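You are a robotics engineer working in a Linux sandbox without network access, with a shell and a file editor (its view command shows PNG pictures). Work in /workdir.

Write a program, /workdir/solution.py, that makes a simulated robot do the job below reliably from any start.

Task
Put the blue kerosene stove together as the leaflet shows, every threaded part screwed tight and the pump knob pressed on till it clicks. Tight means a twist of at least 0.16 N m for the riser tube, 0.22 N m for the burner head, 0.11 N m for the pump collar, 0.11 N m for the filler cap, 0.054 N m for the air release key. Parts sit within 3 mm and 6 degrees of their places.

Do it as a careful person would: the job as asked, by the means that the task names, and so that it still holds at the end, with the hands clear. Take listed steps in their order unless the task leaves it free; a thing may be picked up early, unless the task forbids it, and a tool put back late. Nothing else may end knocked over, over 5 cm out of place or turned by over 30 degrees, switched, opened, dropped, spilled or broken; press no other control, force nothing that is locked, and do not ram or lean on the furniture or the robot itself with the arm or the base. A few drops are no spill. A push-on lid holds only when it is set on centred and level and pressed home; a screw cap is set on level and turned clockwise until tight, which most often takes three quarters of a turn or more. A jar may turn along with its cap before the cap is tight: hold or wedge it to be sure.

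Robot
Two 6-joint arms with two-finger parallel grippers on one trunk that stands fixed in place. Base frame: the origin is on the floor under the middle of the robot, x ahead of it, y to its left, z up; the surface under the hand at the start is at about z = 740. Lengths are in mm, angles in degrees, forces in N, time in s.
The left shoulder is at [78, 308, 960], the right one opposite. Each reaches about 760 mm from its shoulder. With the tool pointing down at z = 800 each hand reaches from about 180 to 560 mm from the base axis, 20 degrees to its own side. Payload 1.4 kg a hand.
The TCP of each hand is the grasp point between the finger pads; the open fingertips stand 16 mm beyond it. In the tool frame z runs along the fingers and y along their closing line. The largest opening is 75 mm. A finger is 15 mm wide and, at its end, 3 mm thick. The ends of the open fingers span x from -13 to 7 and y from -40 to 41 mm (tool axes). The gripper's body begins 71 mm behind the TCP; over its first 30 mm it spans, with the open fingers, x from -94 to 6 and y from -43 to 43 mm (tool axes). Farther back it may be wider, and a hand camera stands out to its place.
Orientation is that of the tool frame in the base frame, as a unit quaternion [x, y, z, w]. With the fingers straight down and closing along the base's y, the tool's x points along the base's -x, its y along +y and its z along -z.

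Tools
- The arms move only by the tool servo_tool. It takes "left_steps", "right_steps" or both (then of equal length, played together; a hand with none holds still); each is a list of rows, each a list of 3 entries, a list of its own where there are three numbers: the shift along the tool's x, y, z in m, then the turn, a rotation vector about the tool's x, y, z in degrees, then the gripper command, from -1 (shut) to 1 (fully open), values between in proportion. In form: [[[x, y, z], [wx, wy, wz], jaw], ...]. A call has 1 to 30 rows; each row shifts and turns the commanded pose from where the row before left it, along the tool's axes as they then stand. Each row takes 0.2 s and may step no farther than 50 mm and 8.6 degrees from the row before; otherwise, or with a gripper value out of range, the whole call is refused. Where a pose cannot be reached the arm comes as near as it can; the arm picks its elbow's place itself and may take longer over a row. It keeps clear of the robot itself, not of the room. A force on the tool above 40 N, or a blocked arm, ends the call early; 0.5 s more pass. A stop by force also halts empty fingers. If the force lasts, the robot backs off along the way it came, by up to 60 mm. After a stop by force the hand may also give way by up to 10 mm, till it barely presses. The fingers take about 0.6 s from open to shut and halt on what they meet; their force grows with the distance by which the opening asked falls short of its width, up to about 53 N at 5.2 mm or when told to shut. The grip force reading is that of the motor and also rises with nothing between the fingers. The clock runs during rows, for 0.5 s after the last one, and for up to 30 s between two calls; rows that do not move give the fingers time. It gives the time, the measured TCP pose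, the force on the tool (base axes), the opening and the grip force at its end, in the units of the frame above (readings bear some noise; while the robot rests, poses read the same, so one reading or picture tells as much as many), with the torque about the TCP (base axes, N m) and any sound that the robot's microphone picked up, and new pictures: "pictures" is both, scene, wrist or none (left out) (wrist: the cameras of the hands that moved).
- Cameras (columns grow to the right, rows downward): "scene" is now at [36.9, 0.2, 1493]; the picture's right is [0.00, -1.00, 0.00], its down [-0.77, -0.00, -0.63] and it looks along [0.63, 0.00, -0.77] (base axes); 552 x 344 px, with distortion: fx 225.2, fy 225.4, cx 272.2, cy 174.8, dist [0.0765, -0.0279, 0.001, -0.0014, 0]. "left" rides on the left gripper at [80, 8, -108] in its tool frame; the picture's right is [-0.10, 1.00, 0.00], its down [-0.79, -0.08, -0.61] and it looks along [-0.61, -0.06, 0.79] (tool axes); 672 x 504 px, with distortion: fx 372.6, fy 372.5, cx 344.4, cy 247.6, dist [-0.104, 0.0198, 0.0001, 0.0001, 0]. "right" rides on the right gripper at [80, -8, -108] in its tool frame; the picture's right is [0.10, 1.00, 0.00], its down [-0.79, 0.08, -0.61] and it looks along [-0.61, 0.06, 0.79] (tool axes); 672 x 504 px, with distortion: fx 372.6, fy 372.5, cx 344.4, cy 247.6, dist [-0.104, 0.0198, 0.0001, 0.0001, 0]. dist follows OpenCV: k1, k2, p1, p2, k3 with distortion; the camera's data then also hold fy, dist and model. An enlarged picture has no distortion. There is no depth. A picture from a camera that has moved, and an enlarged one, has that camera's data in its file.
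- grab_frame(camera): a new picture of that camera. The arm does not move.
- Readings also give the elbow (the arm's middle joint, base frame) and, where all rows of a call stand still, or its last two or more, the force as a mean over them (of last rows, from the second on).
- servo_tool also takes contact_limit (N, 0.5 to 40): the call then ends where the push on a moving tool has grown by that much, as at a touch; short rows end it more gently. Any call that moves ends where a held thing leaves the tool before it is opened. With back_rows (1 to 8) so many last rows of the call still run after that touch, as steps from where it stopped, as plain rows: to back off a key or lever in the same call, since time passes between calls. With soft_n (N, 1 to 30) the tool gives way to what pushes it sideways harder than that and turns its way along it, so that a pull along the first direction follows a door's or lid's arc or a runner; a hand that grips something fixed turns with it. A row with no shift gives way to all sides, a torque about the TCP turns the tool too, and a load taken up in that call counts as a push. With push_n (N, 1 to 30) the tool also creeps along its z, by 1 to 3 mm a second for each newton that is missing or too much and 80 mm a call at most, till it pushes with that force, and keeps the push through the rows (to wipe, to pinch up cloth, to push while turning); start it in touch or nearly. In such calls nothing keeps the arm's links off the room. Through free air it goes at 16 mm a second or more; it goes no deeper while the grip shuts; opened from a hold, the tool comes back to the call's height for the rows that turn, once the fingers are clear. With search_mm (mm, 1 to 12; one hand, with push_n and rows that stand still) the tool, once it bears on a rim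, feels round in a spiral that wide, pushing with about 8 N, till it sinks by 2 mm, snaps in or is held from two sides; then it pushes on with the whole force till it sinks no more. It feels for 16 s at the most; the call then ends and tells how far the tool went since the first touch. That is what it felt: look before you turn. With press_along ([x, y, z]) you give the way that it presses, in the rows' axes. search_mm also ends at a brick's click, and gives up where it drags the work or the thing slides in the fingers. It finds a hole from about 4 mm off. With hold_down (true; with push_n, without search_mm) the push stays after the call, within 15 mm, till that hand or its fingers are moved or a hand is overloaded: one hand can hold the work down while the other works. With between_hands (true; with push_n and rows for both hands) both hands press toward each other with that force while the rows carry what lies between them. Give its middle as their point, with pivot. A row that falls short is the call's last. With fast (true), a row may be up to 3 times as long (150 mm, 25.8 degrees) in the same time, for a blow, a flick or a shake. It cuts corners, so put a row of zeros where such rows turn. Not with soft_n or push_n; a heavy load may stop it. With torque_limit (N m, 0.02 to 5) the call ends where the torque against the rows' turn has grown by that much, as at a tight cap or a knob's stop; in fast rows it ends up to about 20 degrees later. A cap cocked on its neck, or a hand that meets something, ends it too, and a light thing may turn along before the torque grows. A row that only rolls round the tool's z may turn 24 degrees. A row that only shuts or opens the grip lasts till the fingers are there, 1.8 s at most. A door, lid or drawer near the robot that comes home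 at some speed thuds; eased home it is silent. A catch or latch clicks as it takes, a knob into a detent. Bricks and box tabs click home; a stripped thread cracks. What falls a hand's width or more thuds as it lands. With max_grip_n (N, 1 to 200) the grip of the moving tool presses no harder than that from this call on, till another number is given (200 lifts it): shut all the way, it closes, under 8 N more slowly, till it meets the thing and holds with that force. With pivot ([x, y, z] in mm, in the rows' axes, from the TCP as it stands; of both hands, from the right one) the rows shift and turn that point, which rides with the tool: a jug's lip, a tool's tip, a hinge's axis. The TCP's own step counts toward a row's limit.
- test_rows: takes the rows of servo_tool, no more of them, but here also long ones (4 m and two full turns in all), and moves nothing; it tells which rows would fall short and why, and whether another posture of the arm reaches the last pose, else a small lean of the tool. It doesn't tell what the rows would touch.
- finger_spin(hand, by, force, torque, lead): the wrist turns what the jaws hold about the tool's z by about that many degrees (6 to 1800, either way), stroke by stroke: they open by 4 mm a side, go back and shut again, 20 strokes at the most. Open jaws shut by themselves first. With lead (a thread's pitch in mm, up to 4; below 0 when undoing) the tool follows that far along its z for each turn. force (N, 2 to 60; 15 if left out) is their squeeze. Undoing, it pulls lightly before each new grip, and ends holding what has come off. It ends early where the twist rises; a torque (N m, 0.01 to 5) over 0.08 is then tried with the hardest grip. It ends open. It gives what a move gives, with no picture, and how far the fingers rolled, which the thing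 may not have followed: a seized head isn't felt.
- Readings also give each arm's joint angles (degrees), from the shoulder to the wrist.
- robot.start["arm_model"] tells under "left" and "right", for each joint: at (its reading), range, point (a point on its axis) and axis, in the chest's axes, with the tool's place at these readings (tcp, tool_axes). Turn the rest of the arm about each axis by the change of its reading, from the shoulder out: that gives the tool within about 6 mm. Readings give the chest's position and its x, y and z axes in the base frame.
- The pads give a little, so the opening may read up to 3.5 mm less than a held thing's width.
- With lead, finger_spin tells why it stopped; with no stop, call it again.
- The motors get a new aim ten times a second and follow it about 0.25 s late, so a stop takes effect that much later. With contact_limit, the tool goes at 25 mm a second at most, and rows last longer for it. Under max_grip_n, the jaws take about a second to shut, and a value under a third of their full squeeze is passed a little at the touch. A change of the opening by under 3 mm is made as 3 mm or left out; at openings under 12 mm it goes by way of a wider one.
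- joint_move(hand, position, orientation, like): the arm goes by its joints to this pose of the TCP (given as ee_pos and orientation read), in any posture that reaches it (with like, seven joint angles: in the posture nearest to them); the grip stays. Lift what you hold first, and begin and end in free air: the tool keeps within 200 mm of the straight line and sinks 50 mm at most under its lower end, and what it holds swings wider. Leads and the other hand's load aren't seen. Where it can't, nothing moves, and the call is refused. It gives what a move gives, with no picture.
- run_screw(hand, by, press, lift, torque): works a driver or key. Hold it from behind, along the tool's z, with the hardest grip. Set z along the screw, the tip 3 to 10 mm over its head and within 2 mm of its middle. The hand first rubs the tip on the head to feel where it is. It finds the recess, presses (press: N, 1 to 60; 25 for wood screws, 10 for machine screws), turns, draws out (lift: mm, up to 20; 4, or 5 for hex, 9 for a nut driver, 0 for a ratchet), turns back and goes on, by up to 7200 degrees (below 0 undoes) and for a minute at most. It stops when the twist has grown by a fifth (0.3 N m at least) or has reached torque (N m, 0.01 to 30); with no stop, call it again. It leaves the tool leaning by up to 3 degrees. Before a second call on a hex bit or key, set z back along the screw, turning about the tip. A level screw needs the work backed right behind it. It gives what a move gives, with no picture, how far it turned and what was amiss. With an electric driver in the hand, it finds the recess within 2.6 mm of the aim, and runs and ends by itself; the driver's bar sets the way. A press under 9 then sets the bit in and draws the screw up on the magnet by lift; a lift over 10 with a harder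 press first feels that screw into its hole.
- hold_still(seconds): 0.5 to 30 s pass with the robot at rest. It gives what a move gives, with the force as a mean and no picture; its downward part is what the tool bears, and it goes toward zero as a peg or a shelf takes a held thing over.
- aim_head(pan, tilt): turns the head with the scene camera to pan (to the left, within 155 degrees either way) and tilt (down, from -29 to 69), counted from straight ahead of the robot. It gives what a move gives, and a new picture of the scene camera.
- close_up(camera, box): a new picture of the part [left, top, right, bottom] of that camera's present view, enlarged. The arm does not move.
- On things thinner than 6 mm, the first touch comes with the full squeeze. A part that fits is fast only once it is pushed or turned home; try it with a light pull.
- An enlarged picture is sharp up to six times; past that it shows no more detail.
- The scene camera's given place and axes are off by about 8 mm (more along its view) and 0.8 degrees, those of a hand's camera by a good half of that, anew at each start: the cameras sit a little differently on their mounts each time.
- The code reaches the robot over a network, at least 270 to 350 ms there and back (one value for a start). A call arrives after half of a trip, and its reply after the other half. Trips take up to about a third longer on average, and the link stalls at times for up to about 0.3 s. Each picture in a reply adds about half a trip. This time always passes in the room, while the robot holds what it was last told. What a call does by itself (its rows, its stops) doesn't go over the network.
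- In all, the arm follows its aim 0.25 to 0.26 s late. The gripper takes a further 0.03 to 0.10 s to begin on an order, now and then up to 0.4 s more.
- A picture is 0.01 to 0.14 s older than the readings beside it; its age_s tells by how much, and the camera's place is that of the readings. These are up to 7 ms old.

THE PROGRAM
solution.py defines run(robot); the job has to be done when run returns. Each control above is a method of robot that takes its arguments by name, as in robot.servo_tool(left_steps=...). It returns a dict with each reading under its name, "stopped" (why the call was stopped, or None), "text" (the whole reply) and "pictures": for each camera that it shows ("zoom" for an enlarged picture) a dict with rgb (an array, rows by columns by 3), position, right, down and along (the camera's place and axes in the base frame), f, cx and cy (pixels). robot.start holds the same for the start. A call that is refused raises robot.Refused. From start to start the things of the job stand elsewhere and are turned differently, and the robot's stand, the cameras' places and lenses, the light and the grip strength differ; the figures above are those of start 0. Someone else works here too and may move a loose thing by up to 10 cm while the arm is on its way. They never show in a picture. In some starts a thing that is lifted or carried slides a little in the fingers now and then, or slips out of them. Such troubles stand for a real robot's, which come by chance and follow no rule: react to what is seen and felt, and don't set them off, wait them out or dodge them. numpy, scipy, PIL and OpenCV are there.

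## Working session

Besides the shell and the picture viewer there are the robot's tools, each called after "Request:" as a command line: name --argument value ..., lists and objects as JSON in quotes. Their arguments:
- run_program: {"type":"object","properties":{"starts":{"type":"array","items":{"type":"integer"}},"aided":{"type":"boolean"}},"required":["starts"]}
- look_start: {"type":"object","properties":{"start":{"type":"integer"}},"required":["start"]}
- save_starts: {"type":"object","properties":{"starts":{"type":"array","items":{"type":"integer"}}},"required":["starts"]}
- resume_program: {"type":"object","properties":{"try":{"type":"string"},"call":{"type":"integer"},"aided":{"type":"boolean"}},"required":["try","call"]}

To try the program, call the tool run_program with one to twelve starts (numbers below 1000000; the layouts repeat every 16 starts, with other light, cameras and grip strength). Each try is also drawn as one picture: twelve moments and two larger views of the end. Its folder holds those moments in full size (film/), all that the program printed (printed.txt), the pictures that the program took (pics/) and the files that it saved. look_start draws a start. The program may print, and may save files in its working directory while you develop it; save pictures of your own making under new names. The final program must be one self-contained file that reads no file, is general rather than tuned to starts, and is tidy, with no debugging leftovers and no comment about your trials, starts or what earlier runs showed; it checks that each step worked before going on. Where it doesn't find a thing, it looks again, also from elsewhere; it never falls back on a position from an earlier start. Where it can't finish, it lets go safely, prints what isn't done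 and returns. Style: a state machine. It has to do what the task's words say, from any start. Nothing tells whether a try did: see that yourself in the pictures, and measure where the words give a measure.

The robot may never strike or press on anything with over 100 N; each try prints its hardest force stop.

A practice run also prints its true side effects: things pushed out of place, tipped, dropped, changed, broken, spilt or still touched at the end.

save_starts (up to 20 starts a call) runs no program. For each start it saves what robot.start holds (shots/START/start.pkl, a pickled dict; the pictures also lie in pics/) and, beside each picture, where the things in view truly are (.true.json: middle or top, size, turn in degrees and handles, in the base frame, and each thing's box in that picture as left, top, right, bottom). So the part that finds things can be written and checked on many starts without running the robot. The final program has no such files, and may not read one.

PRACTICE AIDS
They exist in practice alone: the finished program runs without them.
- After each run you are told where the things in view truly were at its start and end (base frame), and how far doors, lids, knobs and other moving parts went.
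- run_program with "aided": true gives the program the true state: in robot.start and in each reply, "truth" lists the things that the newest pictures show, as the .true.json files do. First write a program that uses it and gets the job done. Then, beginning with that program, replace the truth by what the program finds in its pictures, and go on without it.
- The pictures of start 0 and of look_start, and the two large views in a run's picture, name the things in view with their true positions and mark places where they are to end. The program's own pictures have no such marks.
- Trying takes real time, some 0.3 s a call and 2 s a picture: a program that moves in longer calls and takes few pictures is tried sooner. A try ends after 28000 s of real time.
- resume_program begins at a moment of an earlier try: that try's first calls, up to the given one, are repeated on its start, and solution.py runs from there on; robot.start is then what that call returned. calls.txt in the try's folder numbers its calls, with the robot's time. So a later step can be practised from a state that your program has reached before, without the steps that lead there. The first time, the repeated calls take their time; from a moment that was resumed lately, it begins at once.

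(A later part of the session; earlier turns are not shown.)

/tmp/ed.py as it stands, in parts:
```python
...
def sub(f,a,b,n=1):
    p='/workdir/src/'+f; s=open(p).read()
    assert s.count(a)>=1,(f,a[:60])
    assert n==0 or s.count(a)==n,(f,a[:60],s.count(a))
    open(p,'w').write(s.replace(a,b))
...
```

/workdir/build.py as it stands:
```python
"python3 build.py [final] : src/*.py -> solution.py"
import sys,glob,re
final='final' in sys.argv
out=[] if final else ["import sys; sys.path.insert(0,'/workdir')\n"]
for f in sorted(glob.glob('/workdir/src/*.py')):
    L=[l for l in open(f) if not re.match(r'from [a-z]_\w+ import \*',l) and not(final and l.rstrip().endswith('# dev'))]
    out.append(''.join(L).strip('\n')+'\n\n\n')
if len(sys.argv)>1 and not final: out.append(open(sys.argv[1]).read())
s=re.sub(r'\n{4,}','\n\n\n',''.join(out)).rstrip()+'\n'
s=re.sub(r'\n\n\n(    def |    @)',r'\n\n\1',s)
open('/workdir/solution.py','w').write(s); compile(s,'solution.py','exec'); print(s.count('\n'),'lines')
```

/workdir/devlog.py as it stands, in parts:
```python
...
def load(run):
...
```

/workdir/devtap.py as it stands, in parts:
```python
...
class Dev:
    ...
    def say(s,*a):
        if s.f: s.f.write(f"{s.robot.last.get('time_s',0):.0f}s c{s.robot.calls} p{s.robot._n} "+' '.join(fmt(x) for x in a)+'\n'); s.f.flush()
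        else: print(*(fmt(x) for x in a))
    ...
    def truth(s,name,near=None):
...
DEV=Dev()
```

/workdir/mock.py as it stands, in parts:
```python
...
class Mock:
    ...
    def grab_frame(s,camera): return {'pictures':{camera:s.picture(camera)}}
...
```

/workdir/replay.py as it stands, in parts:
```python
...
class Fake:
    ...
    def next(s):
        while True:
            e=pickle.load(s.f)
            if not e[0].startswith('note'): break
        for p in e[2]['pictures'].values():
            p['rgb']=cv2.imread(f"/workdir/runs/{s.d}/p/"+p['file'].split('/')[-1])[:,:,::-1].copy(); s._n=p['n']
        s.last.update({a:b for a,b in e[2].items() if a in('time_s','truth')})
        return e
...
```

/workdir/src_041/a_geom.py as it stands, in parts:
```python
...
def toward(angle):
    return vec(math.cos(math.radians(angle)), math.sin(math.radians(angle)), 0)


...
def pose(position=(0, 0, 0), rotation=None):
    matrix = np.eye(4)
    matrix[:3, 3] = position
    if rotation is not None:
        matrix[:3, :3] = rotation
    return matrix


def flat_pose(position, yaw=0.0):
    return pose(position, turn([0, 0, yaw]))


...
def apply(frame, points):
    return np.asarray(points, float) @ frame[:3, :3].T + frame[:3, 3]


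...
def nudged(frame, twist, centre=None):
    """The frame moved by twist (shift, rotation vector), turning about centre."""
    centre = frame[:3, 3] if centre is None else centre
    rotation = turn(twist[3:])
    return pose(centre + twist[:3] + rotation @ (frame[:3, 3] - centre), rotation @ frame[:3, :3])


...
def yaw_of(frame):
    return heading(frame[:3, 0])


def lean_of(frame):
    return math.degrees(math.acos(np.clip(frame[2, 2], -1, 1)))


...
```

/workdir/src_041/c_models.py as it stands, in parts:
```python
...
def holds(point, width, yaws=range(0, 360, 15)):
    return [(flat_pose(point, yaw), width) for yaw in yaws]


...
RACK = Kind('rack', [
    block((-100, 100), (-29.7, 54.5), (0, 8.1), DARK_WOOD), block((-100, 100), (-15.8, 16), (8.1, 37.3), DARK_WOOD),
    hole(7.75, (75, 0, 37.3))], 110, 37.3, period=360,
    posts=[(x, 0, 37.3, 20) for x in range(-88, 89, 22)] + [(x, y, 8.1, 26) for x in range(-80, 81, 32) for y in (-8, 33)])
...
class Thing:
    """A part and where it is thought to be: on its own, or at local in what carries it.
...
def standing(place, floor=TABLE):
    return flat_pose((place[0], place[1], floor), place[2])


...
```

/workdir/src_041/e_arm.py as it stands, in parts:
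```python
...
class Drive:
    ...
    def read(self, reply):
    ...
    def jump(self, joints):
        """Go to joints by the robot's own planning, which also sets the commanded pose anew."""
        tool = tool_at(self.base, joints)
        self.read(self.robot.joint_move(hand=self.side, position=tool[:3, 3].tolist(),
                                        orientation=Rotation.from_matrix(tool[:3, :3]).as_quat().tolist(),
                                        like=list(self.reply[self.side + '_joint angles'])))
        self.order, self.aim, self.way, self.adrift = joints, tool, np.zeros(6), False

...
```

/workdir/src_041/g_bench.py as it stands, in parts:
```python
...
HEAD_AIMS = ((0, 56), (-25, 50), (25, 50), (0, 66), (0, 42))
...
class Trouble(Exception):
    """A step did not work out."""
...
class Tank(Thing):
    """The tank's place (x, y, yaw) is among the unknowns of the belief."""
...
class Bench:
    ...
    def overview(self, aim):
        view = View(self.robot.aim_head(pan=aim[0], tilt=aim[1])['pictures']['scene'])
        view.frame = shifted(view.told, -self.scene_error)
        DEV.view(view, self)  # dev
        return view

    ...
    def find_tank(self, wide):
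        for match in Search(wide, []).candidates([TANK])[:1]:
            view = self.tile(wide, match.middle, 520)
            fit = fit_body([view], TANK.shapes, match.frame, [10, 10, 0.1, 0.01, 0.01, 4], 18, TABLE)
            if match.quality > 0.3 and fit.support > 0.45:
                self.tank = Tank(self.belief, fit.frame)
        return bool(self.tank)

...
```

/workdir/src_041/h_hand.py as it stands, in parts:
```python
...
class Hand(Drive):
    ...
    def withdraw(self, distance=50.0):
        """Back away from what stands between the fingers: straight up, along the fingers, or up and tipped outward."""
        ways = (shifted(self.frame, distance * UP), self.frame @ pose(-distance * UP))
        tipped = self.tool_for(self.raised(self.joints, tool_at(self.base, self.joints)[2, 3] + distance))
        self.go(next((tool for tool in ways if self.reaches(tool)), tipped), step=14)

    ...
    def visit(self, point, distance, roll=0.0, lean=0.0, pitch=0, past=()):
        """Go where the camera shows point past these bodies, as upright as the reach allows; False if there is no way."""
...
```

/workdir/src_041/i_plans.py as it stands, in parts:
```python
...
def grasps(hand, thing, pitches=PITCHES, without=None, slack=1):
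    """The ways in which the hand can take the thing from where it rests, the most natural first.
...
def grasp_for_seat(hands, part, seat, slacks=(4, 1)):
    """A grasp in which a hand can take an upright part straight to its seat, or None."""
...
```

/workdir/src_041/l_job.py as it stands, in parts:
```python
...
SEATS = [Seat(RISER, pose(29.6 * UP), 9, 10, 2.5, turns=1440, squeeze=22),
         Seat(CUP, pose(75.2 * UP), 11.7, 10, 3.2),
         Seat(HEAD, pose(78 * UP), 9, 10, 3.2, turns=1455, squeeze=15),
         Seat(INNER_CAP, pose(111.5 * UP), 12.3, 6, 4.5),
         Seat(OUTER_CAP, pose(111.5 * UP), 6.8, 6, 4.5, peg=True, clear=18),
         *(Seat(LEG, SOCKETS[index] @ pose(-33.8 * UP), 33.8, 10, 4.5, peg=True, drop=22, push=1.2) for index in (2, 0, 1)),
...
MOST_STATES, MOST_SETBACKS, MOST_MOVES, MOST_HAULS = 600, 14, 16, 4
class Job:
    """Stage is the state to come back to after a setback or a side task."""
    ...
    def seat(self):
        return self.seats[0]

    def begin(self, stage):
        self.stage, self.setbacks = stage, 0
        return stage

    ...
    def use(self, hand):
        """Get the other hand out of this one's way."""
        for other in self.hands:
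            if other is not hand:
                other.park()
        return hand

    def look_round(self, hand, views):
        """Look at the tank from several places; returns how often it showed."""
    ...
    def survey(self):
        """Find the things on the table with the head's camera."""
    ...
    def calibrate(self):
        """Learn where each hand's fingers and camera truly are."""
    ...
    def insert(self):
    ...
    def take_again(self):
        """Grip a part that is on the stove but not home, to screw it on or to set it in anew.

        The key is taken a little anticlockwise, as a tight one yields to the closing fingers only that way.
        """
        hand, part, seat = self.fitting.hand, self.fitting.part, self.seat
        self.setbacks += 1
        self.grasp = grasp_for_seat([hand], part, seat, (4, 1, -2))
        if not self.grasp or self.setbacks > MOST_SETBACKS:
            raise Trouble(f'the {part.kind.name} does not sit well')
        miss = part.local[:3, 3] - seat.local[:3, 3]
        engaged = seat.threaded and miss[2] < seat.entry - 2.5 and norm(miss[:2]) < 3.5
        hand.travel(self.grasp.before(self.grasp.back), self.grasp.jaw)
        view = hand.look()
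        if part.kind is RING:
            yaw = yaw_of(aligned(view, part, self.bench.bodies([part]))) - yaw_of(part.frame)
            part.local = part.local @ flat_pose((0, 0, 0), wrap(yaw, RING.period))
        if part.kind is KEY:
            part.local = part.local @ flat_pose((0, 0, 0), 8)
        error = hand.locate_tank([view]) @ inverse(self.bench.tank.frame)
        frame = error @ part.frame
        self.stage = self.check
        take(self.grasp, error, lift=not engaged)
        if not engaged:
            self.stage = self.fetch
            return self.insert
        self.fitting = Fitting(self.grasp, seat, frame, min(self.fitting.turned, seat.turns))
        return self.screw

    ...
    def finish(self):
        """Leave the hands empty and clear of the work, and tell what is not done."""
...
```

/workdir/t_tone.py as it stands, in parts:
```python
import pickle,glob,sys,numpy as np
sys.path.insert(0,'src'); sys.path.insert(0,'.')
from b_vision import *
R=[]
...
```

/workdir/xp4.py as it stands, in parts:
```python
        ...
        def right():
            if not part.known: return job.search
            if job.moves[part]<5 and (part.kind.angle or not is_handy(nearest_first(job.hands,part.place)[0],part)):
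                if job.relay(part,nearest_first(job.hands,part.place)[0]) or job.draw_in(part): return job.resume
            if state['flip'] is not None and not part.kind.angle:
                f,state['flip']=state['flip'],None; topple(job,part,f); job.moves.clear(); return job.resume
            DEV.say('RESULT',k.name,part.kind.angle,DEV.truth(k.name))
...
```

```bash
cd /workdir && sed -n 1,140p devtap.py | cut -c1-200 && sed -n 118,135p src/c_models.py && grep -n "class Thing" -A75 src/c_search.py src/c_models.py | cut -d- -f3- | cut -c1-170 | head -110
```

```text
"development taps; every use in src ends with '# dev'"
import os, numpy as np
np.set_printoptions(precision=1,suppress=True,linewidth=200)
def fmt(a):
    if isinstance(a,np.ndarray): return '['+' '.join(fmt(x) for x in a)+']'
    if isinstance(a,(float,np.floating)): return (f'{a:.2f}' if abs(a)<1 else f'{a:.1f}').replace('0.','.',1 if abs(a)<1 else 0)
    if isinstance(a,(list,tuple)): return '('+' '.join(fmt(x) for x in a)+')'
    return str(a)
class Dev:
    robot=None; f=None; start=0
    def begin(s,robot):
        from devlog import Log
        s.robot=Log(robot); s.robot.say=s.say; s.f=open('dev.txt','w'); s.start=int(os.getcwd().split('start')[-1].split('_')[0]); return s.robot
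    def say(s,*a):
        if s.f: s.f.write(f"{s.robot.last.get('time_s',0):.0f}s c{s.robot.calls} p{s.robot._n} "+' '.join(fmt(x) for x in a)+'\n'); s.f.flush()
        else: print(*(fmt(x) for x in a))
    hooks={}
    def hook(s,name,*a):
        if name in s.hooks: s.hooks[name](*a)
    def option(s,name,f,v): return s.hooks[name](f,v) if name in s.hooks else v
    def view(s,v,bench,hand=None):
        if s.robot: s.robot.note('view',frame=v.frame,tool=hand and v.tool,width=hand and hand.width,side=hand and hand.side,things=[(t.kind.name,t.frame) for t in bench.things])
    def truth(s,name,near=None):
        "true (x, y, foot z, top z, yaw, tilt) in the true tank's frame"
        T={}
        for t in s.robot.last.get('truth',()): T.setdefault(t['name'],[]).append(t)
        s.tank=T.get('stove tank',[getattr(s,'tank',None)])[0]
        L=T.get({'leg':'stove leg','tank':'stove tank'}.get(name,name))
        if not L or not s.tank: return '-'
        a=np.radians(s.tank['yaw']); R=np.array([[np.cos(a),np.sin(a)],[-np.sin(a),np.cos(a)]])
        if name=='tank': return 'T',np.array(s.tank['centre'][:2])-68.3*R[0],s.tank['yaw'],s.tank['tilt']
        L=[('T',R@(np.array(t['centre'][:2])-s.tank['centre'][:2])+[68.3,0],t['foot_top_z'][0]-740,t['foot_top_z'][1]-740,(t['yaw']-s.tank['yaw']+180)%360-180,t['tilt']) for t in L]
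        return L if near is None else min(L,key=lambda t:np.linalg.norm(t[1]-near))
DEV=Dev()
    Lathe([(4.4, 0), (20, 0), (25, 7.3), (25, 12.8), (23, 12.8), (20.7, 2.6), (4.4, 2.6), (4.4, 0)], BRASS,
          rims=range(7))], 25, 13, holds(10.5 * UP, 50), falls=[180])
HEAD = Kind('burner head', [
    Lathe(bored(4, 9) + [(12, 0), (12, 20), (24.1, 24.6), (25.1, 33.6), (25.1, 40.4), (21.4, 40.4), (21.4, 33.8),
                         (6, 33.8), (6, 44.9), (4.5, 45.9), (0, 45.9)], BRASS, rims=[2, 3, 5, 6, 7, 8, 10, 12])],
    25.1, 46, holds(35 * UP, 50.2), posts=[(0, 0, 0, 25), (0, 0, 40.3, 25), (0, 0, 46, 6)], falls=[64, 165])
INNER_CAP = Kind('inner burner cap', [
    Lathe([(10.8, 15.6), (9.3, 18), (0, 18)], STEEL, rims=[0]), Lathe([(10.8, 0), (10.8, 15.6)], MIRROR, rims=[0]),
    Lathe(bored(8, 15) + [(10.8, 0)], STEEL, rims=[2])], 10.7, 18, holds(15 * UP, 21.4), falls=[90, 180])
OUTER_CAP = Kind('outer burner cap', [
    Lathe([(0, 24), (18.5, 24), (18.5, 1.3), (20.5, 1.3), (20.7, 25.4), (20.1, 26.8), (0, 26.8)], BLACK, rims=[1, 2, 3, 5])],
    20.7, 28, holds(19 * UP, 41.4), falls=[90, 180])
LEG = Kind('leg', [
    block((-4.9, 4.9), (-3.8, 3.8), (0, 154.5), BLACK), block((-31.6, -4.9), (-3.8, 3.8), (135, 144), BLACK)],
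    6, 154.5, holds(135 * UP, 7.6, (0, 180)) + holds((-13.35, 0, 139.5), 36.5, (90, 270)), 360,
    [(0, 0, z, 6) for z in range(0, 150, 14)] + [(0, 0, 154.5, 6)] + [(x, 0, 144, 5.5) for x in (-10, -19, -28)],
    falls=[90, -90])
RING = Kind('pot ring', [Lathe([(43.1, 0), (70, 0), (70, 3.5), (43.1, 3.5), (43.1, 0)], BLACK)]
src/c_models.py:180:class Thing:
    """A part and where it is thought to be: on its own, or at local in what carries it.

    While it counts as fallen, the way in which it rests is in doubt. Misses are tool poses that failed to take it.
    """

    def __init__(self, kind, local, carrier=None, known=True):
        self.kind, self.local, self.carrier = kind, local, carrier
        self.known, self.fallen, self.misses = known, False, []

    @property
    def frame(self):
        return self.local if self.carrier is None else self.carrier.frame @ self.local

    @property
    def place(self):
        return self.frame[:3, 3]

    @property
    def middle(self):
        return apply(self.frame, self.kind.middle)

    @property
    def posts(self):
        return posts_at(self.kind, self.frame)

    @property
    def ways(self):
        return self.kind.upright.ways if self.fallen else [self.kind]

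    def set(self, frame, kind=None):
        self.kind, self.local, self.carrier, self.known = kind or self.kind, frame, None, True

    def lay(self, frame):
        """It is let go in this pose on the table, and falls into the nearest way of resting."""
        kind = min(self.kind.ways, key=lambda way: (abs(way.angle - lean_of(frame) + 2), -way.rest[2, :3] @ frame[2, :3]))
        axis = 2 if kind.angle else 0
        self.set(standing([*apply(frame, self.kind.middle)[:2], heading(frame[:3, axis]) - heading(kind.rest[:3, axis])]), kind)
        self.fallen = lean_of(frame) > 5

    def doubt(self):
        """It was not found by touch: a loose part is to be looked at again, one already in doubt to be searched for."""
        if self.fallen:
            self.lose()
        self.fallen = self.carrier is None

    def lose(self):
        self.local, self.kind, self.carrier = standing([*self.middle[:2], 0]), self.kind.upright, None
        self.known, self.fallen = False, True


def standing(place, floor=TABLE):
    return flat_pose((place[0], place[1], floor), place[2])


@lru_cache(maxsize=None)
def hull_points(width):
    """Points on the outside of the gripper and its camera, about 10 mm apart where they may come near things."""
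    points = []
    for z in np.r_[15.5, 8, np.arange(-2.7, -57, -9)]:
        back = np.interp(-z, [-15.5, 2.7, 45, 57], [-7, -21.6, -58.8, -75])
        outer = np.interp(-z, [-15.5, 2.7, 45, 57], [2.8, 6.6, 20.3, 26])
        for x in np.linspace(back, 5.6, int((5.6 - back) / 10) + 2):
            points += [(x, side * (width / 2 + y), z) for side in (1, -1) for y in (0, outer)]
    across = max(width / 2 + 29, 46)
    points += [(x, y, -60) for x in np.linspace(-94, 7, 8) for y in np.linspace(-across, across, 9)]
    points += [(x, y, z) for x in (-94, -44, 7) for y in (-44, 0, 44) for z in (-85, -110, -140, -175)]
    camera = ((40, -90), (40, -125), (66, -95), (91, -97), (108, -120), (84, -138))
    points += [(x, y, z) for x, z in camera for y in (-24, 0, 24)]
    return np.array(points)


def gap_between(points, posts):
    """The least distance from points (x, y, z, radius) to posts; below zero where they overlap."""
    if not len(posts):
        return 1e3
```

```bash
cd /workdir && python3 - <<'E'
from ed import sub
sub('src/l_job.py','''        self.grasp = grasp_for_seat([hand], part, seat, (4, 1, -2))
        if not self.grasp or self.setbacks > MOST_SETBACKS:
            raise Trouble(f'the {part.kind.name} does not sit well')
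        miss = part.local[:3, 3] - seat.local[:3, 3]
''','''        miss = part.local[:3, 3] - seat.local[:3, 3]
        for part.local in (part.local, levelled(part.local, part.kind.holds[0][0][:3, 3])):
            self.grasp = grasp_for_seat([hand], part, seat, (4, 1, -2))
            DEV.say('again', miss, lean_of(part.local), part.local[:3, 2], bool(self.grasp), len(grasps(hand, part, seat.pitches, slack=-2)))  # dev
            if self.grasp:
                break
        if not self.grasp or self.setbacks > MOST_SETBACKS:
            raise Trouble(f'the {part.kind.name} does not sit well')
''',1)
E
grep -n "^def \|^class " src/a_geom.py; grep -n "def flat_pose" -B1 -A22 src/a_geom.py; grep -n "def holds" -A8 src/c_models.py; grep -n "def inspect" -A32 src/h_hand.py | cut -c1-180
```

```text
21:def vec(*values):
25:def norm(v):
29:def unit(v):
33:def wrap(angle, period=360.0):
37:def heading(v):
41:def toward(angle):
45:def turn(rotation_vector):
49:def turn_of(matrix):
53:def pose(position=(0, 0, 0), rotation=None):
61:def flat_pose(position, yaw=0.0):
65:def inverse(frame):
69:def apply(frame, points):
73:def shifted(frame, offset):
77:def nudged(frame, twist, centre=None):
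84:def twist_between(start, end):
88:def yaw_of(frame):
92:def lean_of(frame):
96:def tool_axes(yaw, pitch=0.0, roll=0.0):
60-
61:def flat_pose(position, yaw=0.0):
62-    return pose(position, turn([0, 0, yaw]))
63-
64-
65-def inverse(frame):
66-    return pose(-frame[:3, :3].T @ frame[:3, 3], frame[:3, :3].T)
67-
68-
69-def apply(frame, points):
70-    return np.asarray(points, float) @ frame[:3, :3].T + frame[:3, 3]
71-
72-
73-def shifted(frame, offset):
74-    return pose(frame[:3, 3] + offset, frame[:3, :3])
75-
76-
77-def nudged(frame, twist, centre=None):
78-    """The frame moved by twist (shift, rotation vector), turning about centre."""
79-    centre = frame[:3, 3] if centre is None else centre
80-    rotation = turn(twist[3:])
81-    return pose(centre + twist[:3] + rotation @ (frame[:3, 3] - centre), rotation @ frame[:3, :3])
82-
83-
58:def holds(point, width, yaws=range(0, 360, 15)):
59-    return [(flat_pose(point, yaw), width) for yaw in yaws]
60-
61-
62-class Kind:
63-    """A sort of part; period is the turn after which it looks the same, falls are the angles at which it can lie.
64-
65-    Its holds (frame, width) are places where the fingers can close on it, along the frame's y.
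66-    Its posts (x, y, z, radius) are upright cylinders that stand for it in checks of clearance.
245:    def inspect(self, views, expected):
246-        """Measure how the held part lies in the fingers; it may have slid or tipped, and a long one may have swung."""
247-        part, tool, fits = self.held, views[0].tool, []
248-        starts = [(slide, (2, 0.7, 2, 0.6, 0.8, 1.5), 6) for slide in SLIDES]
249-        starts.insert(1, (SLIDES[0], (5, 1, 5, 1, 7, 2), 14 if part.kind.large else 7))
250-        for slide, spread, reach in starts:
251-            fits.append(self.fit_held(views, shifted(expected, slide), spread, reach))
252-            DEV.say('in hand', twist_between(expected, inverse(tool) @ fits[-1].frame), fits[-1].support, fits[-1].clarity, fits[-1].count)  # dev
253-            if fits[-1].support > 0.9:
254-                break
255-        best = max(fits, key=lambda fit: fit.clarity + 0.03 * (fit is fits[0])
256-                   - 0.004 * norm(twist_between(tool @ expected, fit.frame)))
257-        if part.kind in LONG_KINDS and best.support < 0.85:
258-            grips = [nudged(expected, vec(0, 0, 0, 0, angle, 0), PINCH) for angle in range(-96, 97, 12)]
259-            swung = max((self.fit_held(views, grip, (4, 1, 4, 1, 6, 2), 12) for grip in grips), key=lambda fit: fit.evidence)
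260-            DEV.say('swung', twist_between(expected, inverse(tool) @ swung.frame), swung.support, swung.evidence, best.support, best.evidence)  # dev
261-            best = swung if swung.support > max(best.support + 0.1, 0.55) and swung.evidence > best.evidence + 15 else best
262-        if best.support > 0.45:
263-            part.local = inverse(tool) @ best.frame
264-        return best.support > 0.45
265-
266-    def locate_tank(self, views):
267-        """The tank's pose as these views show it, which near by is truer than the belief's."""
268-        fit = self.bench.sight_tank(views)
269-        if not fit:
270-            raise Trouble('the tank is not in sight')
271-        return self.frame @ inverse(views[0].tool) @ fit.frameTraceback (most recent call last):
  File "<stdin>", line 2, in <module>
  File "/workdir/ed.py", line 3, in sub
    p='/workdir/src/'+f; s=open(p).read()
                           ~~~~^^^
FileNotFoundError: [Errno 2] No such file or directory: '/workdir/src/src/l_job.py'
```

```bash
cd /workdir && python3 - <<'E'
from ed import sub
sub('l_job.py','''        self.grasp = grasp_for_seat([hand], part, seat, (4, 1, -2))
        if not self.grasp or self.setbacks > MOST_SETBACKS:
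            raise Trouble(f'the {part.kind.name} does not sit well')
        miss = part.local[:3, 3] - seat.local[:3, 3]
''','''        miss = part.local[:3, 3] - seat.local[:3, 3]
        self.grasp = grasp_for_seat([hand], part, seat, (4, 1, -2))
        DEV.say('again', miss, lean_of(part.local), 10 * part.local[:3, 2], bool(self.grasp), len(grasps(hand, part, seat.pitches, slack=-2)), DEV.truth(part.kind.name, seat.local[:2, 3]))  # dev
        if not self.grasp:
            part.local = levelled(part.local, part.kind.holds[0][0][:3, 3])
            self.grasp = grasp_for_seat([hand], part, seat, (4, 1, -2))
            DEV.say('levelled', part.local[:3, 3] - seat.local[:3, 3], bool(self.grasp), len(grasps(hand, part, seat.pitches, slack=-2)))  # dev
        if not self.grasp or self.setbacks > MOST_SETBACKS:
            raise Trouble(f'the {part.kind.name} does not sit well')
''',1)
sub('l_job.py','''        The key is taken a little anticlockwise''','''        One that leans so that the hand cannot line up with it is taken as if it stood upright.
        The key is taken a little anticlockwise''',1)
sub('a_geom.py','''def tool_axes(''','''def levelled(frame, point):
    """The frame stood upright about a point that is given in it."""
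    return flat_pose(apply(frame, point), yaw_of(frame)) @ pose(-point)


def tool_axes(''',1)
E
cat > xp8.py <<'E'
import traceback, devlog, os, types
def run(robot):
    devlog.Log.limit=3000; robot=DEV.begin(robot); job=Job(robot); bench=job.bench
    try:
        job.right.withdraw(45)
        for hand in job.hands: hand.jump(hand.parking)
        bench.find_tank(bench.overview(HEAD_AIMS[0]))
        for seat in SEATS[:5]:
            part=next(p for p in bench.parts if p.kind is seat.kind)
            part.known,part.carrier,part.local=True,bench.tank,seat.local
            job.fitted.append(part)
        job.fitted.pop(); job.seats=list(SEATS[4:5]); job.reviewed=True
        job.survey(); job.calibrate()
        for hand in job.hands[::-1]: job.look_round(hand, ((270, -80), (250, 0, 0, 10), (270, 80)))
        job.use(job.right).visit(part.middle,240)
        job.fitting=types.SimpleNamespace(hand=job.right,part=part,seat=SEATS[4],secure=True,turned=0.0)
        job.begin(job.check); job.run(); job.finish()
    except devlog.Cut: DEV.say('CUT')
    except Exception: DEV.say(traceback.format_exc())
E
python3 build.py xp8.py; grep -n "def jump" -A22 src/h_hand.py src/e_arm.py | cut -c1-170; grep -n "def __init__" -A22 src/e_arm.py | cut -c1-170;  grep -n "def withdraw" -A12 src/*.py | cut -c1-170
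```

```text
3127 lines
src/e_arm.py:85:    def jump(self, joints):
src/e_arm.py-86-        """Go to joints by the robot's own planning, which also sets the commanded pose anew."""
src/e_arm.py-87-        tool = tool_at(self.base, joints)
src/e_arm.py-88-        self.read(self.robot.joint_move(hand=self.side, position=tool[:3, 3].tolist(),
src/e_arm.py-89-                                        orientation=Rotation.from_matrix(tool[:3, :3]).as_quat().tolist(),
src/e_arm.py-90-                                        like=list(self.reply[self.side + '_joint angles'])))
src/e_arm.py-91-        self.order, self.aim, self.way, self.adrift = joints, tool, np.zeros(6), False
src/e_arm.py-92-
src/e_arm.py-93-    def anchor(self):
src/e_arm.py-94-        """Get the commanded pose in hand again, after the robot has changed it by itself."""
src/e_arm.py-95-        try:
src/e_arm.py-96-            self.jump(np.clip(self.joints + self.sag, LOWEST - 3.5, HIGHEST + 3.5))
src/e_arm.py-97-        except self.robot.Refused as refusal:
src/e_arm.py-98-            DEV.say('anchor refused', str(refusal)[:150])  # dev
src/e_arm.py-99-            self.adrift = True
src/e_arm.py-100-
src/e_arm.py-101-    def halt(self):
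src/e_arm.py-102-        self.order, self.aim, self.way = self.joints, tool_at(self.base, self.joints), np.zeros(6)
src/e_arm.py-103-
src/e_arm.py-104-    def learn_sag(self, change):
src/e_arm.py-105-        self.sag = np.clip(self.sag + change, -MOST_SAG, MOST_SAG)
src/e_arm.py-106-
src/e_arm.py-107-    def follow(self, path, jaw=None, fast=False):
17:    def __init__(self, robot, side):
18-        self.robot, self.side, self.sign = robot, side, SIDES[side]
19-        model = robot.start['arm_model'][side]
20-        self.base = vec(*model['point'][0][:2], model['point'][1][2]) + robot.start['chest position']
21-        self.joints, self.sounds = None, ''
22-        self.play = np.zeros(6)
23-        self.read(robot.start)
24-        self.halt()
25-        self.sag, self.friction = vec(0, 0, -0.5, 0.3, 0, 0), USUAL_FRICTION.copy()
26-        self.jaw, self.adrift = 75.0, False
27-
28-    def read(self, reply):
29-        self.reply = reply
30-        self.sounds += reply.get('heard') or ''
31-        angles = np.array(reply[self.side + '_joint angles'])[[0, 1, 3, 4, 5, 6]] - vec(0, 0, 0, 0, 90, 0)
32-        angles *= vec(-self.sign, 1, 1, 1, self.sign, -self.sign)
33-        tool = tool_at(self.base, angles)
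34-        shifts, axes = joint_twists(self.base, angles, tool[:3, 3])
35-        slopes = np.vstack([np.radians(shifts.T) * 0.5, axes.T * 0.8, np.eye(6)])
36-        gap = twist_between(tool, read_pose(reply, self.side)) * vec(0.5, 0.5, 0.5, 0.8, 0.8, 0.8)
37-        joints = angles + np.linalg.lstsq(slopes, np.r_[gap, np.zeros(6)], rcond=None)[0]
38-        if self.joints is not None:
39-            self.play = np.clip(self.play + (joints - self.joints) / 0.15, -1, 1)
src/h_hand.py:153:    def withdraw(self, distance=50.0):
src/h_hand.py-154-        """Back away from what stands between the fingers: straight up, along the fingers, or up and tipped outward."""
src/h_hand.py-155-        ways = (shifted(self.frame, distance * UP), self.frame @ pose(-distance * UP))
src/h_hand.py-156-        tipped = self.tool_for(self.raised(self.joints, tool_at(self.base, self.joints)[2, 3] + distance))
src/h_hand.py-157-        self.go(next((tool for tool in ways if self.reaches(tool)), tipped), step=14)
src/h_hand.py-158-
src/h_hand.py-159-    def park(self):
src/h_hand.py-160-        if abs(self.joints - self.parking).max() > 8:
src/h_hand.py-161-            self.travel(self.parking)
src/h_hand.py-162-
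src/h_hand.py-163-    def exact_joints(self, goal):
src/h_hand.py-164-        """Joints for a pose near by, allowing for the play that the move there takes up."""
src/h_hand.py-165-        change = self.joints_for(goal, self.play) - self.joints
```

```bash
cd /workdir && md5sum solution.py final_041.py && tail -22 solution.py && diff -r src src_041 -x __pycache__; sed -n 340,354p runs/041_start591/calls.txt
```

```text
f8b19ddc1d7bbc4d9bc00cb4cd34f027  solution.py
2fb2d37d508ed372d2b09bdbc5c8df0d  final_041.py
    job.finish()


import traceback, devlog, os, types
def run(robot):
    devlog.Log.limit=3000; robot=DEV.begin(robot); job=Job(robot); bench=job.bench
    try:
        job.right.withdraw(45)
        for hand in job.hands: hand.jump(hand.parking)
        bench.find_tank(bench.overview(HEAD_AIMS[0]))
        for seat in SEATS[:5]:
            part=next(p for p in bench.parts if p.kind is seat.kind)
            part.known,part.carrier,part.local=True,bench.tank,seat.local
            job.fitted.append(part)
        job.fitted.pop(); job.seats=list(SEATS[4:5]); job.reviewed=True
        job.survey(); job.calibrate()
        for hand in job.hands[::-1]: job.look_round(hand, ((270, -80), (250, 0, 0, 10), (270, 80)))
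        job.use(job.right).visit(part.middle,240)
        job.fitting=types.SimpleNamespace(hand=job.right,part=part,seat=SEATS[4],secure=True,turned=0.0)
        job.begin(job.check); job.run(); job.finish()
    except devlog.Cut: DEV.say('CUT')
    except Exception: DEV.say(traceback.format_exc())
diff -r -x __pycache__ src/a_geom.py src_041/a_geom.py
96,100d95
< def levelled(frame, point):
<     """The frame stood upright about a point that is given in it."""
<     return flat_pose(apply(frame, point), yaw_of(frame)) @ pose(-point)
< 
< 
diff -r -x __pycache__ src/l_job.py src_041/l_job.py
345d344
<         One that leans so that the hand cannot line up with it is taken as if it stood upright.
350d348
<         miss = part.local[:3, 3] - seat.local[:3, 3]
352,356d349
<         DEV.say('again', miss, lean_of(part.local), 10 * part.local[:3, 2], bool(self.grasp), len(grasps(hand, part, seat.pitches, slack=-2)), DEV.truth(part.kind.name, seat.local[:2, 3]))  # dev
<         if not self.grasp:
<             part.local = levelled(part.local, part.kind.holds[0][0][:3, 3])
<             self.grasp = grasp_for_seat([hand], part, seat, (4, 1, -2))
<             DEV.say('levelled', part.local[:3, 3] - seat.local[:3, 3], bool(self.grasp), len(grasps(hand, part, seat.pitches, slack=-2)))  # dev
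358a352
>         miss = part.local[:3, 3] - seat.local[:3, 3]
340 747.2 s servo_tool
341 748.4 s servo_tool
342 750.1 s servo_tool
343 752.1 s servo_tool
344 753.5 s servo_tool
345 753.8 s grab_frame
346 754.3 s close_up
347 757.6 s servo_tool
348 758.0 s grab_frame
349 758.5 s close_up
350 762.8 s servo_tool
351 763.1 s grab_frame
352 763.7 s close_up
353 765.4 s servo_tool
354 766.4 s servo_tool
```

```bash
cd /workdir && ls shots | head -3 && python3 - <<'E'
s=open('xp8.py').read()
s=s.replace("    devlog.Log.limit=3000; robot=DEV.begin(robot);","    import pickle,glob\n    if 'arm_model' not in robot.start: robot.start['arm_model']=pickle.load(open(sorted(glob.glob('/workdir/shots/*/start.pkl'))[0],'rb'))['arm_model']\n    devlog.Log.limit=3000; robot=DEV.begin(robot);")
open('xp8.py','w').write(s)
E
python3 build.py xp8.py
```

```text
0
1
10
3129 lines
```

Request:
resume_program --try "041_start591" --call 344 --aided true

```text
start 591: the program crashed; ended at 754 s after 0 calls; force stops 0; side effects: none; picture: runs/042_start591/film.png
truly, at the start (base frame, mm): stove tank middle [607.0, -55.0, 801.0], turned -85.0 degrees; priming cup middle [442.0, -309.0, 746.0], turned -74.0 degrees; inner burner cap middle [504.0, -273.0, 749.0], turned -91.0 degrees; outer burner cap middle [619.0, -292.0, 754.0], turned -125.0 degrees; stove leg middle [472.0, 333.0, 827.0], turned -179.0 degrees; stove leg middle [473.0, 283.0, 827.0], turned -180.0 degrees; stove leg middle [473.0, 233.0, 827.0], turned -180.0 degrees; pot ring middle [618.0, 222.0, 750.0], turned -106.0 degrees; pump plunger middle [458.0, 183.0, 800.0], turned -89.0 degrees; riser tube middle [398.0, -132.0, 769.0], turned -94.0 degrees; burner head middle [434.0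, -423.0, 763.0], turned -108.0 degrees; pump collar middle [534.0, -338.0, 747.0], turned -99.0 degrees; pump knob middle [794.0, -307.0, 751.0], turned -115.0 degrees; filler cap middle [373.0, 301.0, 752.0], turned -92.0 degrees; air release key middle [538.0, -413.0, 751.0], turned -111.0 degrees; stove leg rack middle [470.0, 258.0, 759.0], turned -89.0 degrees
truly, at the end (base frame, mm): stove tank middle [333.0, -21.0, 801.0], turned -86.0 degrees; priming cup middle [329.0, 48.0, 822.0], turned -26.0 degrees; outer burner cap middle [328.0, 48.0, 870.0], turned -65.0 degrees; stove leg middle [472.0, 333.0, 827.0], turned -179.0 degrees; stove leg middle [473.0, 283.0, 827.0], turned -180.0 degrees; stove leg middle [473.0, 233.0, 827.0], turned -180.0 degrees; pot ring middle [618.0, 222.0, 750.0], turned -106.0 degrees; pump plunger middle [458.0, 183.0, 800.0], turned -89.0 degrees; riser tube middle [329.0, 48.0, 799.0], turned -102.0 degrees; burner head middle [329.0, 48.0, 841.0], turned -64.0 degrees; pump knob middle [463.0, -533.0, 751.0], turned -161.0 degrees; filler cap middle [463.0, -63.0, 752.0], turned -133.0 degrees; stove leg rack middle [470.0, 258.0, 759.0], turned -89.0 degrees
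Traceback (most recent call last):
  File "solution.py", line 3113, in run
    devlog.Log.limit=3000; robot=DEV.begin(robot); job=Job(robot); bench=job.bench
                                                       ~~~^^^^^^^
  File "solution.py", line 2676, in __init__
    self.left, self.right = self.hands = [Hand(robot, side, self.bench) for side in SIDES]
                                          ~~~~^^^^^^^^^^^^^^^^^^^^^^^^^
  File "solution.py", line 1396, in __init__
    self.lens = View(robot.start['pictures'][side])
                     ~~~~~~~~~~~~~~~~~~~~~~~^^^^^^
KeyError: 'left'
```

```bash
cd /workdir && python3 - <<'E'
s=open('xp8.py').read()
s=s.replace("    devlog.Log.limit=3000; robot=DEV.begin(robot);","    robot.start['pictures']={c:robot.grab_frame(camera=c)['pictures'][c] for c in ('left','right','scene')}\n    devlog.Log.limit=3000; robot=DEV.begin(robot);")
open('xp8.py','w').write(s)
E
python3 build.py xp8.py; grep -n "robot.start" src/*.py | cut -c1-170
```

```text
3130 lines
src/e_arm.py:19:        model = robot.start['arm_model'][side]
src/e_arm.py:20:        self.base = vec(*model['point'][0][:2], model['point'][1][2]) + robot.start['chest position']
src/e_arm.py:23:        self.read(robot.start)
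src/h_hand.py:27:        self.lens = View(robot.start['pictures'][side])
src/h_hand.py:28:        self.mount = inverse(read_pose(robot.start, side)) @ self.lens.told
```

Request:
resume_program --try "041_start591" --call 344 --aided true

```text
start 591: the program ran to its end; ended at 905 s after 82 calls; force stops 0; side effects: none; picture: runs/043_start591/film.png
truly, at the start (base frame, mm): stove tank middle [607.0, -55.0, 801.0], turned -85.0 degrees; priming cup middle [442.0, -309.0, 746.0], turned -74.0 degrees; inner burner cap middle [504.0, -273.0, 749.0], turned -91.0 degrees; outer burner cap middle [619.0, -292.0, 754.0], turned -125.0 degrees; stove leg middle [472.0, 333.0, 827.0], turned -179.0 degrees; stove leg middle [473.0, 283.0, 827.0], turned -180.0 degrees; stove leg middle [473.0, 233.0, 827.0], turned -180.0 degrees; pot ring middle [618.0, 222.0, 750.0], turned -106.0 degrees; pump plunger middle [458.0, 183.0, 800.0], turned -89.0 degrees; riser tube middle [398.0, -132.0, 769.0], turned -94.0 degrees; burner head middle [434.0, -423.0, 763.0], turned -108.0 degrees; pump collar middle [534.0, -338.0, 747.0], turned -99.0 degrees; pump knob middle [794.0, -307.0, 751.0], turned -115.0 degrees; filler cap middle [373.0, 301.0, 752.0], turned -92.0 degrees; air release key middle [538.0, -413.0, 751.0], turned -111.0 degrees; stove leg rack middle [470.0, 258.0, 759.0], turned -89.0 degrees
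truly, at the end (base frame, mm): stove tank middle [333.0, -21.0, 801.0], turned -86.0 degrees; priming cup middle [329.0, 48.0, 822.0], turned -26.0 degrees; outer burner cap middle [329.0, 47.0, 866.0], turned -58.0 degrees; stove leg middle [472.0, 333.0, 827.0], turned -179.0 degrees; stove leg middle [473.0, 283.0, 827.0], turned -180.0 degrees; stove leg middle [473.0, 233.0, 827.0], turned -180.0 degrees; pot ring middle [618.0, 222.0, 750.0], turned -106.0 degrees; pump plunger middle [458.0, 183.0, 800.0], turned -89.0 degrees; riser tube middle [329.0, 48.0, 799.0], turned -102.0 degrees; burner head middle [329.0, 48.0, 841.0], turned -64.0 degrees; pump collar middle [534.0, -338.0, 747.0], turned -99.0 degrees; pump knob middle [463.0, -533.0, 751.0], turned -161.0 degrees; filler cap middle [463.0, -63.0, 752.0], turned -133.0 degrees; air release key middle [538.0, -413.0, 751.0], turned -111.0 degrees; stove leg rack middle [470.0, 258.0, 759.0], turned -89.0 degrees
The stove is put together.
```

```bash
cd /workdir && cat runs/043_start591/dev.txt | cut -c1-230 | tail -75
```

```text
766s c12 p10 adopt ((er cap 0 .91 871) (collar 0 .91 967) (se key 0 .90 997) (p knob 0 .87 1016) (t ring 0 .88 979))
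773s c14 p11 left fingers [6.7 4.4 -6.1] .94
776s c16 p12 sight tank 97.3 [9.3 9.1 5.9 .04 -.06 -1.7] .95 302
780s c18 p13 sight tank 16.2 [-8.0 -4.2 .45 .00 .12 -.31] .95 396
787s c21 p14 right fingers [-2.7 -1.2 3.2] 1.0
791s c23 p15 sight tank 84.7 [1.8 34.0 .35 4.8 -1.6 -.47] .92 351
794s c25 p16 sight tank 17.1 [-2.8 .84 -.38 1.1 .31 .19] .95 373
802s c28 p17 sight rack 9.0 [12.2 12.4 -3.0 .38 .71 -1.1] .97 356
802s c28 p17 drawbacks (0 8 16 24 32 40)
812s c31 p18 sight tank 10.4 [-2.5 1.6 .86 .41 -.29 -.15] .95 336
816s c33 p19 sight tank 5.1 [.19 2.3 1.1 .12 -.09 .05] .97 393
820s c35 p20 sight tank 5 [-.07 -.18 -.78 -.20 .15 -.26] .92 354
829s c38 p21 sight tank 5.6 [3.0 3.4 -.36 .47 -.11 .12] .93 416
834s c40 p22 sight tank 5 [.95 -.76 .35 -.22 -.04 -.21] .97 358
844s c42 p22 STATE check
844s c44 p24 sight tank 5 [3.9 2.6 .16 .53 -.58 .01] .84 510
844s c44 p24 SITS outer burner cap 2 [-.32 -.06 2.5 -4.4 -5.2 -.56] .96 160 (T [-.88 -.17] 110.0 151.0 21.0 14)
848s c47 p26 sight tank 5 [-1.9 2.5 .73 -.17 .16 .36] .93 585
854s c50 p28 sight tank 5 [.63 1.2 -.22 .02 .12 .09] .94 755
854s c50 p28 SITS outer burner cap 6 [.85 -1.5 4.8 -5.1 -5.7 -8.4] .80 480 (T [-.88 -.17] 110.0 151.0 21.0 14)
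854s c50 p28 STATE take_again
854s c50 p28 again [.85 -1.5 4.8] 7.6 [-.92 .95 9.9] True 14 (T [-.88 -.17] 110.0 151.0 21.0 14)
858s c52 p29 sight tank 5 [-.33 1.7 -.10 -.21 .06 -.07] .93 267
863s c55 p29 place_at ([-.19 1.7 3.1] [-.99 1.2 .19])
865s c56 p29 shut 39.4 [-1.4 .38 -.60] (T [.19 .75] 111.0 151.0 21.0 14)
867s c57 p29 STATE insert
867s c57 p29 tip 6 0 [-.61 -.79 .00] [53.4 29.7 87.1 41.9 1.1 5.8] (-120 90)
870s c60 p31 in hand [-1.2 -.00 -.81 .13 1.5 -.08] .90 .46 145
870s c60 p31 in hand [-.55 -.17 -1.5 .55 3.4 .12] .94 .49 145
870s c60 p31 sight tank 5 [-.08 .71 .51 -.52 .22 .11] .94 456
870s c60 p31 measured [16.1 -17.0 43.4] 5.0 39.4 (T [18.3 15.5] 156.0 185.0 28.0 1)
870s c60 p31 try 0
876s c62 p31   wrist [.08 .31] 11.8
878s c63 p31   wrist [.11 .09] 11.8
880s c65 p31   land .08 .23
880s c65 p31  landed [2.2 2.9 4.5] 5.3 39.4 (T [-1.7 2.9] 118.0 147.0 29.0 1)
882s c66 p31   shove 1.0 .30 -.15 -.15 (T [-1.7 2.9] 118.0 147.0 29.0 1)
884s c67 p31   shove 2.0 1.8 -.73 -.47 (T [-1.7 1.9] 118.0 147.0 29.0 1)
886s c68 p31   shove 3.1 5.1 -1.3 -5.0 (T [.12 -.24] 113.0 142.0 29.0 0)
888s c69 p31  settled [-1.4 .03 -1.1] 3.9 39.4 (T [.12 -.24] 113.0 142.0 29.0 0)
890s c70 p31  upright [-.36 .92 -1.6] .65 39.4 (T [-.81 .82] 112.0 143.0 28.0 3)
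891s c71 p31  lower 0 1.5 [.28 -.11 -.08] .49 39.4 (T [-.81 .82] 111.0 144.0 29.0 5)
891s c71 p31 STATE release
896s c74 p31 STATE check
896s c76 p33 sight tank 5 [.39 1.8 .96 -.22 .12 .04] .87 640
896s c76 p33 SITS outer burner cap 2 [.19 -.14 .13 2.0 2.2 .23] 1.0 149 (T [.19 .75] 112.0 140.0 28.0 0)
896s c76 p33 STATE tick_off
896s c76 p33 STATE fetch
```

```bash
cd /workdir && cat > t_lean.py <<'E'
import sys,pickle,types; sys.path.insert(0,'/workdir'); sys.path.insert(0,'/workdir/src')
from l_job import *
start=pickle.load(open('shots/0/start.pkl','rb'))
robot=types.SimpleNamespace(start=start,Refused=RuntimeError)
job=Job(robot); b=job.bench
b.tank=Tank(b.belief,standing((329,48,-86)))
b.rack=Thing(RACK,standing((470,258,-89)))
for k in (3,4):
  seat=SEATS[k]
  for s in SEATS[:k+1]:
    part=next(p for p in b.parts if p.kind is s.kind); part.known,part.carrier,part.local=True,b.tank,s.local
  for lean in (8,14):
    row=[]
    for a in range(0,360,30):
        part.local=nudged(seat.local,np.r_[0,0,4.5,lean*toward(a)])
        g1=grasp_for_seat([job.right],part,seat,(4,1,-2))
        part.local=levelled(part.local,part.kind.holds[0][0][:3,3])
        g2=grasp_for_seat([job.right],part,seat,(4,1,-2))
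        row.append(('y' if g1 else 'N')+('y' if g2 else 'N'))
    print(seat.kind.name,lean,row,flush=True)
E
OMP_NUM_THREADS=1 timeout 100 python3 t_lean.py
```

```text
inner burner cap 8 ['yy', 'yy', 'yy', 'yy', 'yy', 'yy', 'yy', 'yy', 'yy', 'yy', 'yy', 'yy']
inner burner cap 14 ['yy', 'yy', 'yy', 'yy', 'yy', 'yy', 'Ny', 'Ny', 'Ny', 'Ny', 'yy', 'yy']
outer burner cap 8 ['yy', 'yy', 'yy', 'yy', 'yy', 'yy', 'yy', 'Ny', 'Ny', 'yy', 'yy', 'yy']
outer burner cap 14 ['yy', 'yy', 'yy', 'yy', 'yy', 'yy', 'Ny', 'Ny', 'Ny', 'Ny', 'yy', 'yy']
```

```bash
cd /workdir && python3 build.py final && cp solution.py final_044.py && rm -rf src_044 && cp -r src src_044 && diff final_041.py solution.py; grep -n "DEV\|# dev\|open(\|truth" solution.py; md5sum solution.py
```

```text
3044 lines
94a95,99
> def levelled(frame, point):
>     """The frame stood upright about a point that is given in it."""
>     return flat_pose(apply(frame, point), yaw_of(frame)) @ pose(-point)
> 
> 
2927a2933
>         One that leans so that the hand cannot line up with it is taken as if it stood upright.
2931a2938
>         miss = part.local[:3, 3] - seat.local[:3, 3]
2932a2940,2942
>         if not self.grasp:
>             part.local = levelled(part.local, part.kind.holds[0][0][:3, 3])
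>             self.grasp = grasp_for_seat([hand], part, seat, (4, 1, -2))
2935d2944
<         miss = part.local[:3, 3] - seat.local[:3, 3]
115004d2c0000eecfcf5d3226064fc8e  solution.py
```

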